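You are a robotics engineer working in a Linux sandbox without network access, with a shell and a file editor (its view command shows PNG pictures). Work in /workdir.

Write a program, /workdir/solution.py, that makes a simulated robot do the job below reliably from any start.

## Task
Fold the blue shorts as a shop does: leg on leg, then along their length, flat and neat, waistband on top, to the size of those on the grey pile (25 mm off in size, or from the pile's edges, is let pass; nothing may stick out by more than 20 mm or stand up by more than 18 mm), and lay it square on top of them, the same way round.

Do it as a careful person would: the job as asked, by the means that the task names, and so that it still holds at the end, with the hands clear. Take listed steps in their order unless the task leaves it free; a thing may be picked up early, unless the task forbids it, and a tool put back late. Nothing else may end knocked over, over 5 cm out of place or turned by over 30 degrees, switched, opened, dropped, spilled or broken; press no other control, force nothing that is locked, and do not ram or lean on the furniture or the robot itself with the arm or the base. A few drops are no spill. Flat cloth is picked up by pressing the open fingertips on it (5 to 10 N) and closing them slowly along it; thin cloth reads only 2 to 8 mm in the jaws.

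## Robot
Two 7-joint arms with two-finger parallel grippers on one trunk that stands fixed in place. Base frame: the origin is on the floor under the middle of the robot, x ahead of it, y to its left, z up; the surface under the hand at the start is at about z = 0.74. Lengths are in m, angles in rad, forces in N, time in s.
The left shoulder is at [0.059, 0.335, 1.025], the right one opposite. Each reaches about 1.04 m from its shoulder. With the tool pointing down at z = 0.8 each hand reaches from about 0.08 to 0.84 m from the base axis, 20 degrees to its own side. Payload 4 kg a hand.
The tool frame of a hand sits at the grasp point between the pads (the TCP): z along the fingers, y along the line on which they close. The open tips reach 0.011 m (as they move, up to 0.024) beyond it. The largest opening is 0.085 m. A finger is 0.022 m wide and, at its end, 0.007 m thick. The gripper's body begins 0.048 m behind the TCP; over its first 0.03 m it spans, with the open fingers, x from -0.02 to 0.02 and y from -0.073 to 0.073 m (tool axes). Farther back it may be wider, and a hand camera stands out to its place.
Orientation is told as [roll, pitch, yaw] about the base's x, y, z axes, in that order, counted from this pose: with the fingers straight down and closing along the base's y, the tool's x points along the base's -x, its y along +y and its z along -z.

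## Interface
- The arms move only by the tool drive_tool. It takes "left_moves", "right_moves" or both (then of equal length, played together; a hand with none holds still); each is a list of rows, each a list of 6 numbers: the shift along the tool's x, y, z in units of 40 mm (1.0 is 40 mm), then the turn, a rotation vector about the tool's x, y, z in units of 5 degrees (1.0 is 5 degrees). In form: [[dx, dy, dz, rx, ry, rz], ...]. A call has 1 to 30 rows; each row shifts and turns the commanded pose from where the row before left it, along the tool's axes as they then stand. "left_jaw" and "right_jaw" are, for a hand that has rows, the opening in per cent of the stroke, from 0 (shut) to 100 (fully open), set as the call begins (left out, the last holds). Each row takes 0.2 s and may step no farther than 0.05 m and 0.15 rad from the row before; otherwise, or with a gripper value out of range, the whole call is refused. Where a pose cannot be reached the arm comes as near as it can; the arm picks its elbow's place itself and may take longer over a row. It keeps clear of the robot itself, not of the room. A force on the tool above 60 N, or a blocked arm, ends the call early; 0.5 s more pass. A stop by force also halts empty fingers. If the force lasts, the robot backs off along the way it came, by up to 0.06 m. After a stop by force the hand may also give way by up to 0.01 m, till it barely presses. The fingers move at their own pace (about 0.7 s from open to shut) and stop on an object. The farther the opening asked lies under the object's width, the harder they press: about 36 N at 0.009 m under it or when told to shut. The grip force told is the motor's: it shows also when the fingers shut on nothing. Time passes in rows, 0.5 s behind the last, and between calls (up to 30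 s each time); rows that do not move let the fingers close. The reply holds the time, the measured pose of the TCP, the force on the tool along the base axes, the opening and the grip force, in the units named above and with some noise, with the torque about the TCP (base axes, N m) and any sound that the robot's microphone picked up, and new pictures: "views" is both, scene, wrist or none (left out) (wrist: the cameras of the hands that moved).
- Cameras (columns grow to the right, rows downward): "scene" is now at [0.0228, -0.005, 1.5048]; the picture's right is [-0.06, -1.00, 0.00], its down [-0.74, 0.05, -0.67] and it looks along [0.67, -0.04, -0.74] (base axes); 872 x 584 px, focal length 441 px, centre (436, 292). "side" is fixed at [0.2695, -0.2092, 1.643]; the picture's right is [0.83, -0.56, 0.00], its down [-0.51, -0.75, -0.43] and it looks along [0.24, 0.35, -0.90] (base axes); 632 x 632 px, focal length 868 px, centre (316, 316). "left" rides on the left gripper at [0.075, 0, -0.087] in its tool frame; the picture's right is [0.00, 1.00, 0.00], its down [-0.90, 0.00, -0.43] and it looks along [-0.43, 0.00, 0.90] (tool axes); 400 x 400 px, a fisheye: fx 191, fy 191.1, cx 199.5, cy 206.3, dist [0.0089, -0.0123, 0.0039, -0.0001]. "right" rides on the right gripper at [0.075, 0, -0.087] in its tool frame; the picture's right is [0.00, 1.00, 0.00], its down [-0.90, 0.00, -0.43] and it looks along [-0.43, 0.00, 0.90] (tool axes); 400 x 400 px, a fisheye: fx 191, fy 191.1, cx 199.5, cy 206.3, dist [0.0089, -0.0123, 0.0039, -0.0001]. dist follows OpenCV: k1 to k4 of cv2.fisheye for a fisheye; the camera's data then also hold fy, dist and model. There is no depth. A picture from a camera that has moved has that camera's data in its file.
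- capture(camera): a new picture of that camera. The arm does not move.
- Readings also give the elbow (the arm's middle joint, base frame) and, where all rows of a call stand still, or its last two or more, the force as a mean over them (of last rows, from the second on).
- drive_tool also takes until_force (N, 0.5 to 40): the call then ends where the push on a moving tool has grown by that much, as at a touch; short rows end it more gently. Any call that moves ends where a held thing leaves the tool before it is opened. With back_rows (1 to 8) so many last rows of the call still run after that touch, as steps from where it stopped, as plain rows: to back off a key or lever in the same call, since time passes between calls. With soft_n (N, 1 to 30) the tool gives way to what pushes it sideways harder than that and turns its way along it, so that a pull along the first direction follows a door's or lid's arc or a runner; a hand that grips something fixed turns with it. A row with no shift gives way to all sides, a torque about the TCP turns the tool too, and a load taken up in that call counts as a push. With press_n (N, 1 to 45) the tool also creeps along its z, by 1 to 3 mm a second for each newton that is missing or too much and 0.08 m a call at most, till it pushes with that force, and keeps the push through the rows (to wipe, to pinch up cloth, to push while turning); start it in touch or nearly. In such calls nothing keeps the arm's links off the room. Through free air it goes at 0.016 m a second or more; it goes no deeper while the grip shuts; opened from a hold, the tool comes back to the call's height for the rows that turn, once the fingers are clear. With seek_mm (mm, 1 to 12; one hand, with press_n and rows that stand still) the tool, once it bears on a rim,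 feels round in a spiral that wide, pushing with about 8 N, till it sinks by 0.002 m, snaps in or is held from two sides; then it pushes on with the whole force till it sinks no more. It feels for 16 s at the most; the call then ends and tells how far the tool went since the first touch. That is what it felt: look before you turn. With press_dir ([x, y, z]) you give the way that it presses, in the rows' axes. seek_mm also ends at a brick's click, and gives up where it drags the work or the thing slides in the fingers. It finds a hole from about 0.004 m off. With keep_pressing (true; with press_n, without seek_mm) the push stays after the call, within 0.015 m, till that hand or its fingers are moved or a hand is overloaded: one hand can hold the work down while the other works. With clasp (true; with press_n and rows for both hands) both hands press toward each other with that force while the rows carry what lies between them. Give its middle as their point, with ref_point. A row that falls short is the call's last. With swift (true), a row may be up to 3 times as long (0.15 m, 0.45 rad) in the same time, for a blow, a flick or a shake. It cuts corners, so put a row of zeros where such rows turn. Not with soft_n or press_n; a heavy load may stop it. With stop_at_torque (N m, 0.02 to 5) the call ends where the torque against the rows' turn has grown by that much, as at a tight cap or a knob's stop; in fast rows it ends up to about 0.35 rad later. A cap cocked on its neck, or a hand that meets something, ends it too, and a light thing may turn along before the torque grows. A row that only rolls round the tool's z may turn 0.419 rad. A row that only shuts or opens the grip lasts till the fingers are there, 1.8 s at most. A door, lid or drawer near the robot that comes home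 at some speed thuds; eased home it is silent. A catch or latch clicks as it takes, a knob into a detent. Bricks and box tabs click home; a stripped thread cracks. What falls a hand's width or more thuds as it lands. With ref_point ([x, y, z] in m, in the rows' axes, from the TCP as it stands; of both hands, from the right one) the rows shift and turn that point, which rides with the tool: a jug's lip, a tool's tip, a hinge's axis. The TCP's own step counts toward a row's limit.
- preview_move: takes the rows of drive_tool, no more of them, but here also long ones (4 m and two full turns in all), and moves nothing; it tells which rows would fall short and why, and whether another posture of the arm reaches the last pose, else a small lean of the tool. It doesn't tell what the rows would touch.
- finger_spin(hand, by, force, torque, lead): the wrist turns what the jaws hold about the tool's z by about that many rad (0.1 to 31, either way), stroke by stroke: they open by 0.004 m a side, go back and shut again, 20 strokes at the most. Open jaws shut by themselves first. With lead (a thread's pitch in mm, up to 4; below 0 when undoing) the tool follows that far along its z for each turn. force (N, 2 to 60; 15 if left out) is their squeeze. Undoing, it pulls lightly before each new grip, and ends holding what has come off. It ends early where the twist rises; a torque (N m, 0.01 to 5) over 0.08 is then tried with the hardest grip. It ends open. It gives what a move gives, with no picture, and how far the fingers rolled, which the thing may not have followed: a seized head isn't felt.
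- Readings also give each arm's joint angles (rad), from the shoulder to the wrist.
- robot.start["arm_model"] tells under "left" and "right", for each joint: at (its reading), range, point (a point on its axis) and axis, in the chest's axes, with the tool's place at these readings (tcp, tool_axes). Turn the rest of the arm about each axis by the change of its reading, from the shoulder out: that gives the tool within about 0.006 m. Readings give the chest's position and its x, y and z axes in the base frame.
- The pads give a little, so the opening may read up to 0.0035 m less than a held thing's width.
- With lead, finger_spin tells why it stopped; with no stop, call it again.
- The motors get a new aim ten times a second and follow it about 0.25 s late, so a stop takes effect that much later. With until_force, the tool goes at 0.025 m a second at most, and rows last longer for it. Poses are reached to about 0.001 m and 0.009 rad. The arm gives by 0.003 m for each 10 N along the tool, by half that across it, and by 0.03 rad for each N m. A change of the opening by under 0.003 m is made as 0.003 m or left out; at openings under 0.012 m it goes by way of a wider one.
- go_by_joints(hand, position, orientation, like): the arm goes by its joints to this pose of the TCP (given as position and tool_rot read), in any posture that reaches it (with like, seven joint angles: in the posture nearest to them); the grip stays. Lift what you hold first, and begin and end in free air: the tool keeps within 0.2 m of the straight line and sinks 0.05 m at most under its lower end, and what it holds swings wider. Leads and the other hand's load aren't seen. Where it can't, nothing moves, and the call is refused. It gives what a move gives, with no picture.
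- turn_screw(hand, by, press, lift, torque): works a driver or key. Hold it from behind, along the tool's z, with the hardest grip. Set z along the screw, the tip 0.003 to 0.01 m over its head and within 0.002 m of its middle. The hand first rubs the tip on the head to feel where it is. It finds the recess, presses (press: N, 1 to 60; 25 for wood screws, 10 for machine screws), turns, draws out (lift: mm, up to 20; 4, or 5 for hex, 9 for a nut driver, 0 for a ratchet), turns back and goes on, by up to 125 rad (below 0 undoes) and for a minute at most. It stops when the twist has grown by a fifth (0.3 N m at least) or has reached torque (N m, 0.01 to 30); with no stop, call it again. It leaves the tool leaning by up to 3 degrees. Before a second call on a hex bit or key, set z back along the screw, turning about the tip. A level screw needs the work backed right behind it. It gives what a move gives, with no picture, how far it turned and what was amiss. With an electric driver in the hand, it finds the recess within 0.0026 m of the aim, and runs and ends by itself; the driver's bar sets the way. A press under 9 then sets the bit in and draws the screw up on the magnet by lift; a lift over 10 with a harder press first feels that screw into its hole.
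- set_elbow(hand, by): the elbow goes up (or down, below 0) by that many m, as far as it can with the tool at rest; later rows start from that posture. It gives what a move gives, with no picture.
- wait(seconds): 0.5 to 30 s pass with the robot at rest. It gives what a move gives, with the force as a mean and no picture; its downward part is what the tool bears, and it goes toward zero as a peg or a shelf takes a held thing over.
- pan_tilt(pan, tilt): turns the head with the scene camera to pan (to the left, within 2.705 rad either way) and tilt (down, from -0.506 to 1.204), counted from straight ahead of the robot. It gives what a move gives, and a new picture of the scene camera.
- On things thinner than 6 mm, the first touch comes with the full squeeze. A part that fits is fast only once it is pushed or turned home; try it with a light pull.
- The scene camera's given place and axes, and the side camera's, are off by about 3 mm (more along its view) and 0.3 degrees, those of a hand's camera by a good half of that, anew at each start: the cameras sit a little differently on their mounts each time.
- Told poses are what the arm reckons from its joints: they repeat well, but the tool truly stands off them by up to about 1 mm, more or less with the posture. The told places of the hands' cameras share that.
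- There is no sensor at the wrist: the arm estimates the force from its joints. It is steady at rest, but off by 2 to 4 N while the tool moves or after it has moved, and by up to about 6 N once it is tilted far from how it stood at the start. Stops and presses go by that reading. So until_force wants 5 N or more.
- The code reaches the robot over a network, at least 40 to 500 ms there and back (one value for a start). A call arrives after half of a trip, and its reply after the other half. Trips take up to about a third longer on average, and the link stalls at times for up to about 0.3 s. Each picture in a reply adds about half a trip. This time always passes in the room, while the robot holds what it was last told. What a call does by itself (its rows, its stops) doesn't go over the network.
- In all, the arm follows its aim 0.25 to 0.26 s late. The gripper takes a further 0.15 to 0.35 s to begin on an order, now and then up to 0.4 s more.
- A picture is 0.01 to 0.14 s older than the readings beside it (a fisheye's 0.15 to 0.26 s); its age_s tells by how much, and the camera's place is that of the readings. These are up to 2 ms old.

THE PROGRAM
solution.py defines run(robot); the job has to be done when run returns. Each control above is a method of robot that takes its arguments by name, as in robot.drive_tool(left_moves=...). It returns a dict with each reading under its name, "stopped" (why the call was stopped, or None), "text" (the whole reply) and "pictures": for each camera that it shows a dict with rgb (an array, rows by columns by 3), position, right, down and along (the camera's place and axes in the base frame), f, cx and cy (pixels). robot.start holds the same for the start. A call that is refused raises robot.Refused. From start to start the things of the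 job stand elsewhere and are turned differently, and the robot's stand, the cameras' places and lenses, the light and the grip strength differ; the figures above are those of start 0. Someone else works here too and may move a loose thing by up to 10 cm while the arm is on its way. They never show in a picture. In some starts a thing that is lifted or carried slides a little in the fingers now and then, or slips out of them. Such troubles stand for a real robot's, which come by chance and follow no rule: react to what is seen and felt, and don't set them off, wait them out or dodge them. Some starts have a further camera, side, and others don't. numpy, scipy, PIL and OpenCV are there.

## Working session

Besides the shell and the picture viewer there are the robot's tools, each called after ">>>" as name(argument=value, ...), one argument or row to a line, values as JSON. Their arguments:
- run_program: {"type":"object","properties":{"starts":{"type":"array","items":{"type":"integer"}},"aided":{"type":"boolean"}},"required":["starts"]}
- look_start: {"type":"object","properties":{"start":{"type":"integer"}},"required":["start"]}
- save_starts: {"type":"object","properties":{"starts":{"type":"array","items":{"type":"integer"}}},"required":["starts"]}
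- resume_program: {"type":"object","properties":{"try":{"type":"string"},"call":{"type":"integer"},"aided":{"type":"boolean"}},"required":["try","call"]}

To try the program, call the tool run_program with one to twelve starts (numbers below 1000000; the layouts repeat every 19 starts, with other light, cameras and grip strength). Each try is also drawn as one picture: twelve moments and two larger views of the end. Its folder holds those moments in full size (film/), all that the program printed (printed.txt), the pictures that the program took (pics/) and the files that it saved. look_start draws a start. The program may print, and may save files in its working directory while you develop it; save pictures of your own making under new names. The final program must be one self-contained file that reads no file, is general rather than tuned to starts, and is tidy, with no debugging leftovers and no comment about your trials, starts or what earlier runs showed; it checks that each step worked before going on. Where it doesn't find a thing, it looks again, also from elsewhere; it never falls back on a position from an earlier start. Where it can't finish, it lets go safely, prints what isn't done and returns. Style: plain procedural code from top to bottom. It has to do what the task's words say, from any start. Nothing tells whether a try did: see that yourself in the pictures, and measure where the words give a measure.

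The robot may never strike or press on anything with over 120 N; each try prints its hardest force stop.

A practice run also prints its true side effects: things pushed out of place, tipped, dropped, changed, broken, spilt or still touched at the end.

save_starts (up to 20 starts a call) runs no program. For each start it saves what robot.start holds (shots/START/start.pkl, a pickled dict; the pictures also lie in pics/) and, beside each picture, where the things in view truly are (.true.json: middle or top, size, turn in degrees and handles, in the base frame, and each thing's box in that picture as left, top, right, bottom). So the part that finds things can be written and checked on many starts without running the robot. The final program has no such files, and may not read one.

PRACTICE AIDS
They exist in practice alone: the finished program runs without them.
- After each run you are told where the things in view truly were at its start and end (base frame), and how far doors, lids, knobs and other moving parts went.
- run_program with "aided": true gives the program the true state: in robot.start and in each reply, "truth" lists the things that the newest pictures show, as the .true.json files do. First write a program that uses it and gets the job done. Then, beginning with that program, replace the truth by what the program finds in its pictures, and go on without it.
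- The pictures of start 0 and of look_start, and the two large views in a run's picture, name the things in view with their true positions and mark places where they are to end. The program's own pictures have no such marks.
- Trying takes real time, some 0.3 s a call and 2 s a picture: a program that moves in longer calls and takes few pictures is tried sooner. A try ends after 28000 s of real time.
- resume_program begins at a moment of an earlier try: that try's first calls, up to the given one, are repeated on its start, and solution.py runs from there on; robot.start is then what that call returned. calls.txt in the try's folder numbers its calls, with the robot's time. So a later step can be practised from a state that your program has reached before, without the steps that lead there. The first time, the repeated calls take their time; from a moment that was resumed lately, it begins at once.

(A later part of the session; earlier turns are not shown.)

```bash
cd /workdir; cat dev/cam.py dev/t_flat.py dev/dry.py dev/t_dry.py; sed -n 1,80p dev/x3.py
```

```text
import numpy as np, cv2, json
def load(path):
    c=json.load(open(path+'.json'))
    c={k:(np.array(v) if isinstance(v,list) else v) for k,v in c.items()}
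    c['rgb']=cv2.imread(path+'.png')[...,::-1].copy()
    return c
def project(c,P):
    d=np.asarray(P,float)-c['position']
    x,y,z=d@c['right'],d@c['down'],d@c['along']
    if c.get('model')=='fisheye':
        r=np.hypot(x,y)+1e-12; t=np.arctan2(r,z); k=c['dist']
        s=t*(1+k[0]*t**2+k[1]*t**4+k[2]*t**6+k[3]*t**8)/r
        return np.stack([c['cx']+c['f']*x*s,c['cy']+c['fy']*y*s],-1)
    z=np.maximum(z,1e-6)
    return np.stack([c['cx']+c['f']*x/z,c['cy']+c['f']*y/z],-1)
def top(c,x0,x1,y0,y1,z,res=0.001):
    X,Y=np.meshgrid(np.arange(x1,x0,-res),np.arange(y1,y0,-res),indexing='ij')
    uv=project(c,np.stack([X,Y,np.full_like(X,z)],-1)).astype(np.float32)
    return cv2.remap(c['rgb'],uv[...,0],uv[...,1],cv2.INTER_CUBIC)
import sys, glob, re; sys.path.insert(0,'/workdir/dev')
from fake import loadsol
from stage import events
from cam import load
import numpy as np, os
m=loadsol()
run, tag = sys.argv[1:3]
for d in sorted(glob.glob('runs/%s_start*'%run)):
    L,ev=events(d)
    for l in L:
        if re.search(tag,l):
            n=int(l[1:].split('|')[0]); k=max(k for k in ev if k<=n and os.path.exists('%s/pics/%03d_scene.png'%(d,ev[k])))
            mask=m.shorts_mask(load('%s/pics/%03d_scene'%(d,ev[k])))
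            pose,c=m.fit(mask,m.FLAT if 'waist' in tag else m.HALF,0,20); P=m.local(m.GRID[mask],pose); out=[]
            for s in ((1,-1) if 'waist' in tag else (-1,)):
                Q=P[s*P[:,1]>0]
                cs=[m.extreme(Q,s*a) for a in (0.85,-0.7)]
                fill=[(np.linalg.norm(Q-p,axis=1)<0.045).sum()*m.CELL**2/(np.pi*0.045**2) for p in cs]
                out.append((np.round(cs,3).tolist(),np.round(fill,2).tolist(),round(np.linalg.norm(cs[0]-cs[1]),3)))
            print(d[5:],np.round(pose,3),round(c.mean(),2),round(m.area(mask),3),*out)

# ---- dry run: the arms go through the motions above the cloth, with made-up masks
def polymask(P):
    im = np.zeros(GX.shape, np.uint8)
    cv2.fillPoly(im, [np.round(np.stack([(GY[0, 0] - P[:, 1]) / CELL, (GX[0, 0] - P[:, 0]) / CELL], -1)).astype(np.int32)], 1)
    return im > 0
FLAT = np.vstack([SEAM, INSEAM, INSEAM[-2::-1] * MIRROR, SEAM[::-1] * MIRROR, SEAM[:1]])
DRY = {'mask': None}
_mask, _drive, _hang, _letgo, _legs, _length, _pull, _pile, _note = shorts_mask, drive, hang_and_lay, let_go, fold_legs, fold_length, pull_square, lay_on_pile, note
shorts_mask = lambda c, z=0.746: _mask(robot_start['pictures']['scene'], 0.76) if DRY['mask'] is None else DRY['mask']
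tension = lambda: 0
def note(r):
    _note(r)
    for h in HANDS: STATE[h + '_gripper_width'] = 0.008
    return r
def drive(robot, poses, **options):
    options.pop('press_n', None)
    if options.get('views') in ('both', 'scene') : options.pop('views')
    lift = lambda q: np.array([q[0], q[1], max(q[2], FLOOR), *q[3:]])
    for h in poses:
        if np.linalg.norm(lift(AIM[h]) - AIM[h]) > 0: AIM[h] = lift(AIM[h])
    r = _drive(robot, {h: [lift(q) for q in qs] for h, qs in poses.items()}, **options)
    if STATE['short']: say('SHORT', *[(h, np.round(qs[-1], 3).tolist()) for h, qs in poses.items()])
    for h, qs in poses.items():
        if not STATE['short'] and not r['stopped']: AIM[h] = qs[-1].copy()
    return r
def hang_and_lay(robot, ends, trail, length, *a, **k):
    _hang(robot, ends, trail, length, *a, **k)
    mid = np.mean([tip(h)[:2] for h in ends], 0)
    if len(ends) == 1:
        q = mid + heading(trail) * 0.58; e = np.array([.05, 0])
        DRY['mask'] = polymask(np.array([mid, (mid + q) / 2 + e, q, (mid + q) / 2 - e]))
    else:
        wide = 'swing' not in k
        DRY['pose'] = np.array([*(mid + on_table(0.41 if wide else -0.024, 0)), ROOM['turn'] + np.pi * wide])
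        DRY['mask'] = polymask(placed(FLAT, DRY['pose']))
def fold_legs(robot):
    _legs(robot); DRY['mask'] = polymask(placed(HALF, DRY['pose']))
def fold_length(robot):
    _length(robot); DRY['mask'] = polymask(placed(FOLDED, np.array([*placed([0.42, -0.155], DRY['pose']), DRY['pose'][2]])))
def pull_square(robot, lying, *a):
    DRY['mask'] = polymask(placed(FOLDED, lying)); _pull(robot, lying, *a)
def lay_on_pile(robot):
    _pile(robot); DRY['mask'] = polymask(placed(FOLDED, ROOM['pile']))
_run = run
def run(robot):
    global robot_start
    robot_start = robot.start
    _run(robot)
import sys, os; sys.path.insert(0, '/workdir/dev')
from fake import *
from multiprocessing import Pool
piles = {0:(.49,-.463,-97),1:(.601,-.548,-71),2:(.115,-.87,-135),3:(.586,-.747,-105),4:(.409,-.483,-91),5:(.597,-.554,-82),6:(.504,-.535,-70),7:(.455,-.498,-98),8:(.564,-.405,-100),9:(.588,-.185,-79),10:(.711,-.601,-96),11:(.648,-.611,-98),12:(.638,-.619,-107),13:(.643,-.095,-84),14:(.689,-.47,-66),15:(.646,-.5,-66),16:(.646,-.542,-101),17:(.475,-.107,-112),18:(.618,-.442,-90)}
def one(s):
    m = loadsol()
    d = '/tmp/fake/x_start%d' % s; os.makedirs(d, exist_ok=True); os.chdir(d)
    if os.path.exists('log.txt'): os.remove('log.txt')
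    x, y, a = piles[s]
    rb = Fake(s, dict(name='folded grey shorts', centre=[x, y, .764], yaw=a))
    m.find_pile = lambda c: np.array([x, y, np.radians(a + 90)])
    try: m.run(rb)
    except Exception as e:
        import traceback; return '%d CRASH %s' % (s, traceback.format_exc()[-700:])
    L = open('log.txt').read().split('\n')
    return '%d t=%.0f calls %d\n' % (s, rb.t, m.STATE['n']) + '\n'.join('    ' + l[:170] for l in L if any(k in l for k in ('NO ', 'drawn', 'LOST', 'END', 'GOAL', 'CLOSE')))
if __name__ == '__main__':
    for r in Pool(6).map(one, [int(a) for a in sys.argv[1:]] or range(19)): print(r)

def resumed(robot, room):
    note(robot.start)
    for h in HANDS:
        AIM[h] = measured(h, 0.)
    ROOM.update(room)
    import json
    Q = json.load(open('/workdir/dev/queue.json'))
    V.update(Q.pop(0))
    json.dump(Q, open('/workdir/dev/queue.json', 'w'))
    say('V', V)


def fold_x(robot):
    mask = shorts_mask(head_view(robot))
    pose, _ = fit(mask, HIPS, ROOM['turn'], 20, 0.02)
    out, corner = {'left': 0.9, 'right': 0.75 * np.pi}, {'left': SEAM[-1], 'right': SEAM[0]}
    inset = dict(zip(HANDS, V.get('end', (0.02, 0.024))))
    at = {(h, s): corner_near(mask, placed(corner[h] * [1, s], pose), pose[2] + s * out[h]) for h in HANDS for s in (1, -1)}
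    say('AT', pose, *[(k, np.round(v, 3).tolist()) for k, v in at.items()])
    closing = dict(zip(HANDS, V.get('closing', (out['left'], out['right']))))
    pinch_corners(robot, {h: (at[h, 1], pose[2] + out[h], pose[2] + closing[h]) for h in HANDS}, V.get('width', 0.04), V.get('inset', 0.012))
    start, yaw = {h: tip(h) for h in HANDS}, {h: AIM[h][5] for h in HANDS}
    ends = {h: at[h, -1] - inset[h] * heading(pose[2] - out[h]) for h in HANDS}
    ends['left'] = ends['right'] + unit(ends['left'] - ends['right']) * (np.linalg.norm(start['left'] - start['right']) - V.get('slack', 0.012))
    lean0 = AIM['right'][3:5].copy()

    def arc(h, s):
        radius = (ends[h] - start[h][:2]) / 2
        z = start[h][2] + (floor(ends[h]) + V.get('zend', 0.021) - start[h][2]) * s ** 0.3 + V.get('high', 0.75) * np.linalg.norm(radius) * np.sin(np.pi * s)
        lean = (h == 'right') * (lean0 * (1 - s) + V.get('lean', 0.6) * s * heading(pose[2] + np.pi / 2))
        return [*(start[h][:2] + radius * (1 - np.cos(np.pi * s))), z], yaw[h] - 2 * (yaw[h] - pose[2]) * s, lean

    if V.get('pics'):
        move(robot, path(HANDS, arc, np.linspace(0.06, 0.5, 7)), speed=[0.15] + [0.24] * 6, views='both')
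        move(robot, path(HANDS, arc, np.linspace(0.57, 1, 7)), speed=[0.24] * 5 + [0.15, 0.1], views='both')
    else:
        move(robot, path(HANDS, arc, np.linspace(0.06, 1, 14)), speed=[0.15] + [0.24] * 11 + [0.15, 0.1], views='scene')
    let_go(robot, HANDS, V.get('open', 0.04), brush={h: pose[2] - out[h] for h in HANDS} if V.get('brush') else None)
    return pose


def show(robot, pose, tag):
    reply = move(robot, {'left': [view_pose('left', placed([0.22, 0.1], pose))], 'right': [view_pose('right', placed([0.2, -0.3], pose))]}, speed=0.45, hold=1, views='both')
    say(tag)
    return reply


def smooth_x(robot, pose):
    q = edge_pose('left', [*placed([0.17, -0.06], pose), TABLE_Z + 0.008], pose[2], 0., 0.55, 0.07, give=0.1)
    lean = V.get('slean', 0.5) * heading(pose[2] + np.pi / 2)

    def stroke(x, d, z):
        y = -np.interp(x, *SEAM.T)
        return hand_pose('right', [*placed([x, y + d], pose), TABLE_Z + z], pose[2] - np.pi / 2 * V.get('syaw', 0), lean)

    xs = V.get('xs', (0.39, 0.27, 0.15, 0.03))
    z = V.get('sz', 0.012)
    move(robot, {'left': [shifted(q, 0.06), shifted(q, 0.012), q], 'right': [stroke(xs[0], 0.08, 0.07)] * 3}, speed=[0.4, 0.2, 0.08], left_jaw=82, right_jaw=0)
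    drive(robot, still(['left'], 2), press_n=5)
    for x in xs:
        move(robot, {'right': [stroke(x, 0.08, 0.06), stroke(x, 0.075, z), stroke(x, -0.03, z), stroke(x, -0.03, 0.06)]}, speed=[0.24, 0.2, 0.12, 0.24], views='both' if V.get('pics') else 'none')
    move(robot, {'left': [shifted(AIM['left'], 0.08)]})


def run(robot):
    resumed(robot, ROOM16)
    try:
        pose = fold_x(robot)
        show(robot, pose, 'HALF')
        if V.get('smooth'):
            smooth_x(robot, pose)
            show(robot, pose, 'HALF2')
    except Lost as e:
        say('END', repr(e))

ROOM16 = {'turn': 0., 'near': 0.318, 'left': 0.446, 'pile': np.array([0.62746138, -0.52941916, -0.19046069]), 'edge': -0.35, 'waist': 0.385, 'middle': 0.09, 'lane': 0.498}
```

```bash
cd /workdir; PX=320 COLS=5 HALF=0.4 python3 dev/pick.py 018_0:44:s:t 018_0:55:s:t 018_0:67:s:t 018_0:78:s:t 018_0:89:s:t 018_8:34:s:t 018_8:45:s:t 018_8:56:s:t 018_10:88:s:t 018_10:99:s:t 018_13:35:s:t 018_13:46:s:t 018_13:58:s:t 018_13:100:s:t 018_13:112:s:t 018_11:109:s:t 018_11:120:s:t 018_4:47:s:t 018_4:58:s:t 018_7:110:s:t
```

```text
(no output)
```

View /workdir/dev/v.png

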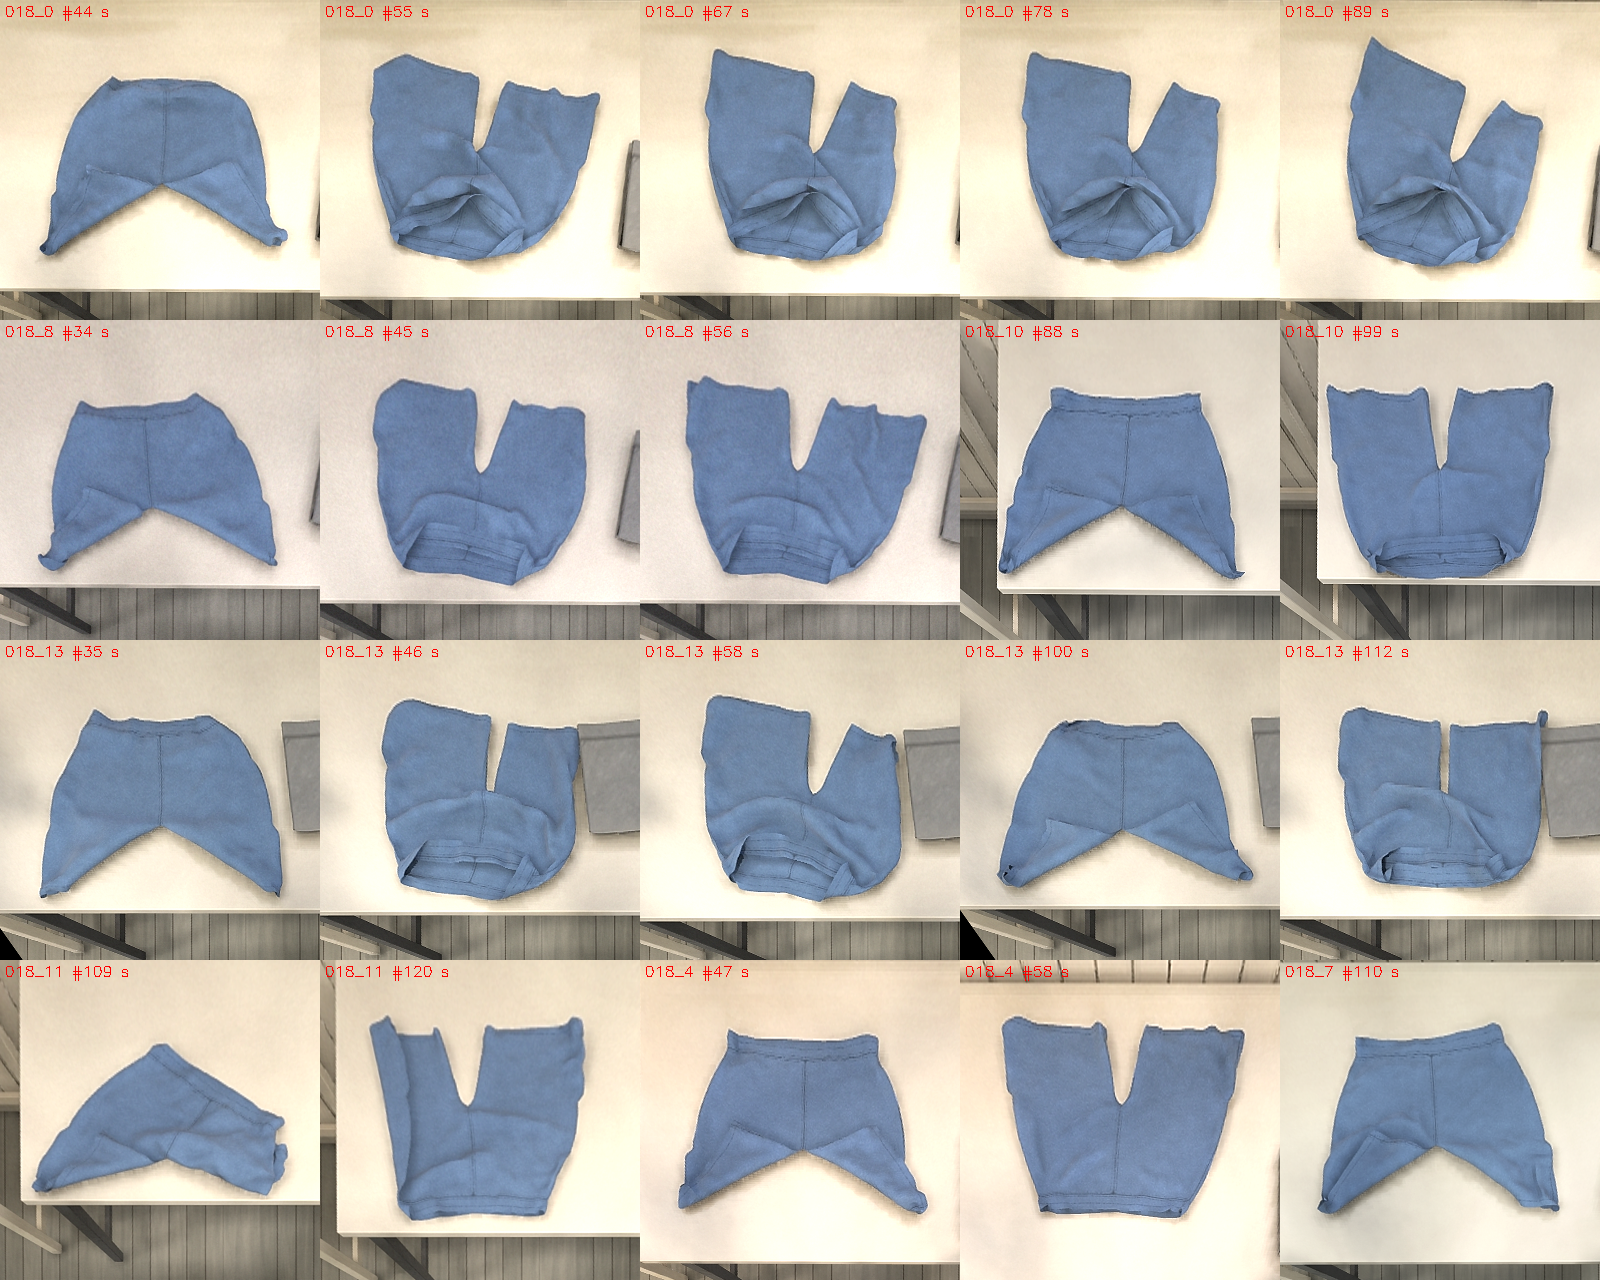

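```bash
cd /workdir; grep -n "pinch" runs/018_start{0,8,13,10,9}/log.txt | cut -c1-170 | grep -E "start0.*\[4[5-9]|start8.*\[3[5-7]|start13.*\[(3[6-8]|10[1-3])|start10.*\[(89|9[01])|start9.*\[4[6-8]"; for s in 0:45 8:35 13:36 10:89 9:46; do grep -A4 -E "^\[${s#*:}\|.*pinch" runs/018_start${s%:*}/log.txt | grep "left_ja=0" | cut -c1-330; done; PX=400 COLS=4 python3 dev/pick.py 018_0:45:l 018_0:45:r 018_8:35:l 018_8:35:r 018_13:36:l 018_13:36:r 018_13:101:l 018_13:101:r 018_10:89:l 018_10:89:r 018_9:46:l 018_9:46:r
```

```text
runs/018_start0/log.txt:77:[45|114.8|1167] pinch ('left', [0.771, 0.243], [0.785, 0.217]) ('right', [0.732, -0.1], [0.721, -0.116])
runs/018_start8/log.txt:62:[35|101.3| 928] pinch ('left', [0.759, 0.341], [0.755, 0.35]) ('right', [0.748, -0.003], [0.744, -0.009])
runs/018_start13/log.txt:63:[36| 92.4| 783] pinch ('left', [0.805, 0.551], [0.794, 0.541]) ('right', [0.745, 0.196], [0.745, 0.183])
runs/018_start13/log.txt:158:[101|245.9|2007] pinch ('left', [0.751, 0.573], [0.751, 0.562]) ('right', [0.726, 0.228], [0.726, 0.219])
runs/018_start10/log.txt:141:[89|210.0|1913] pinch ('left', [0.961, 0.306], [0.937, 0.307]) ('right', [0.946, -0.053], [0.931, -0.053])
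runs/018_start9/log.txt:78:[46|120.1|1133] pinch ('left', [0.783, 0.52], [0.784, 0.518]) ('right', [0.798, 0.177], [0.791, 0.167])
[48|119.0|1208]   drive 1 press_n=7 left_ja=0 right_j=0  ('l', [0.779, 0.204, 0.767, 0.1, -0.126, -0.87], [-1.9, -1.4, 7.6], 0.0024, [-0.1, -1.0, 0.5]) ('r', [0.712, -0.104, 0.768, -0.005, 0.003, 0.706], [-0.6, 2.4, 8.8], 0.0036, [0.1, -0.8, 0.1])
[38|106.5|1001]   drive 1 press_n=7 left_ja=0 right_j=0  ('l', [0.747, 0.34, 0.767, -0.005, -0.009, -0.672], [-2.5, -2.7, 5.9], 0.0027, [-0.2, -0.9, 0.4]) ('r', [0.737, 0.003, 0.769, 0.151, 0.183, 0.889], [-1.8, 3.0, 6.8], 0.0045, [0.2, -0.8, 0.2])
[39| 97.1| 826]   drive 1 press_n=7 left_ja=0 right_j=0  ('l', [0.79, 0.527, 0.767, 0.318, -0.318, -0.786], [-1.0, 0.0, 6.8], 0.0023, [-0.7, -1.2, 1.0]) ('r', [0.738, 0.194, 0.767, 0.394, 0.4, 0.788], [-1.7, 0.0, 6.9], 0.0039, [0.4, -0.8, -0.2])
[92|216.2|1958]   drive 1 press_n=7 left_ja=0 right_j=0  ('l', [0.925, 0.295, 0.768, 0.634, -0.504, -0.662], [-4.7, -2.1, 6.2], 0.0048, [-0.4, -1.3, 0.7]) ('r', [0.917, -0.041, 0.766, 0.632, 0.507, 0.663], [-1.9, 5.1, 11.0], 0.0041, [0.0, -1.0, 0.3])
[49|125.0|1174]   drive 1 press_n=7 left_ja=0 right_j=0  ('l', [0.779, 0.506, 0.77, 0.229, -0.231, -0.791], [-1.3, 0.3, 7.1], 0.0017, [-0.6, -1.1, 0.9]) ('r', [0.783, 0.175, 0.768, 0.46, 0.45, 0.779], [-2.2, 2.3, 7.8], 0.0026, [0.4, -0.6, 0.0])
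```

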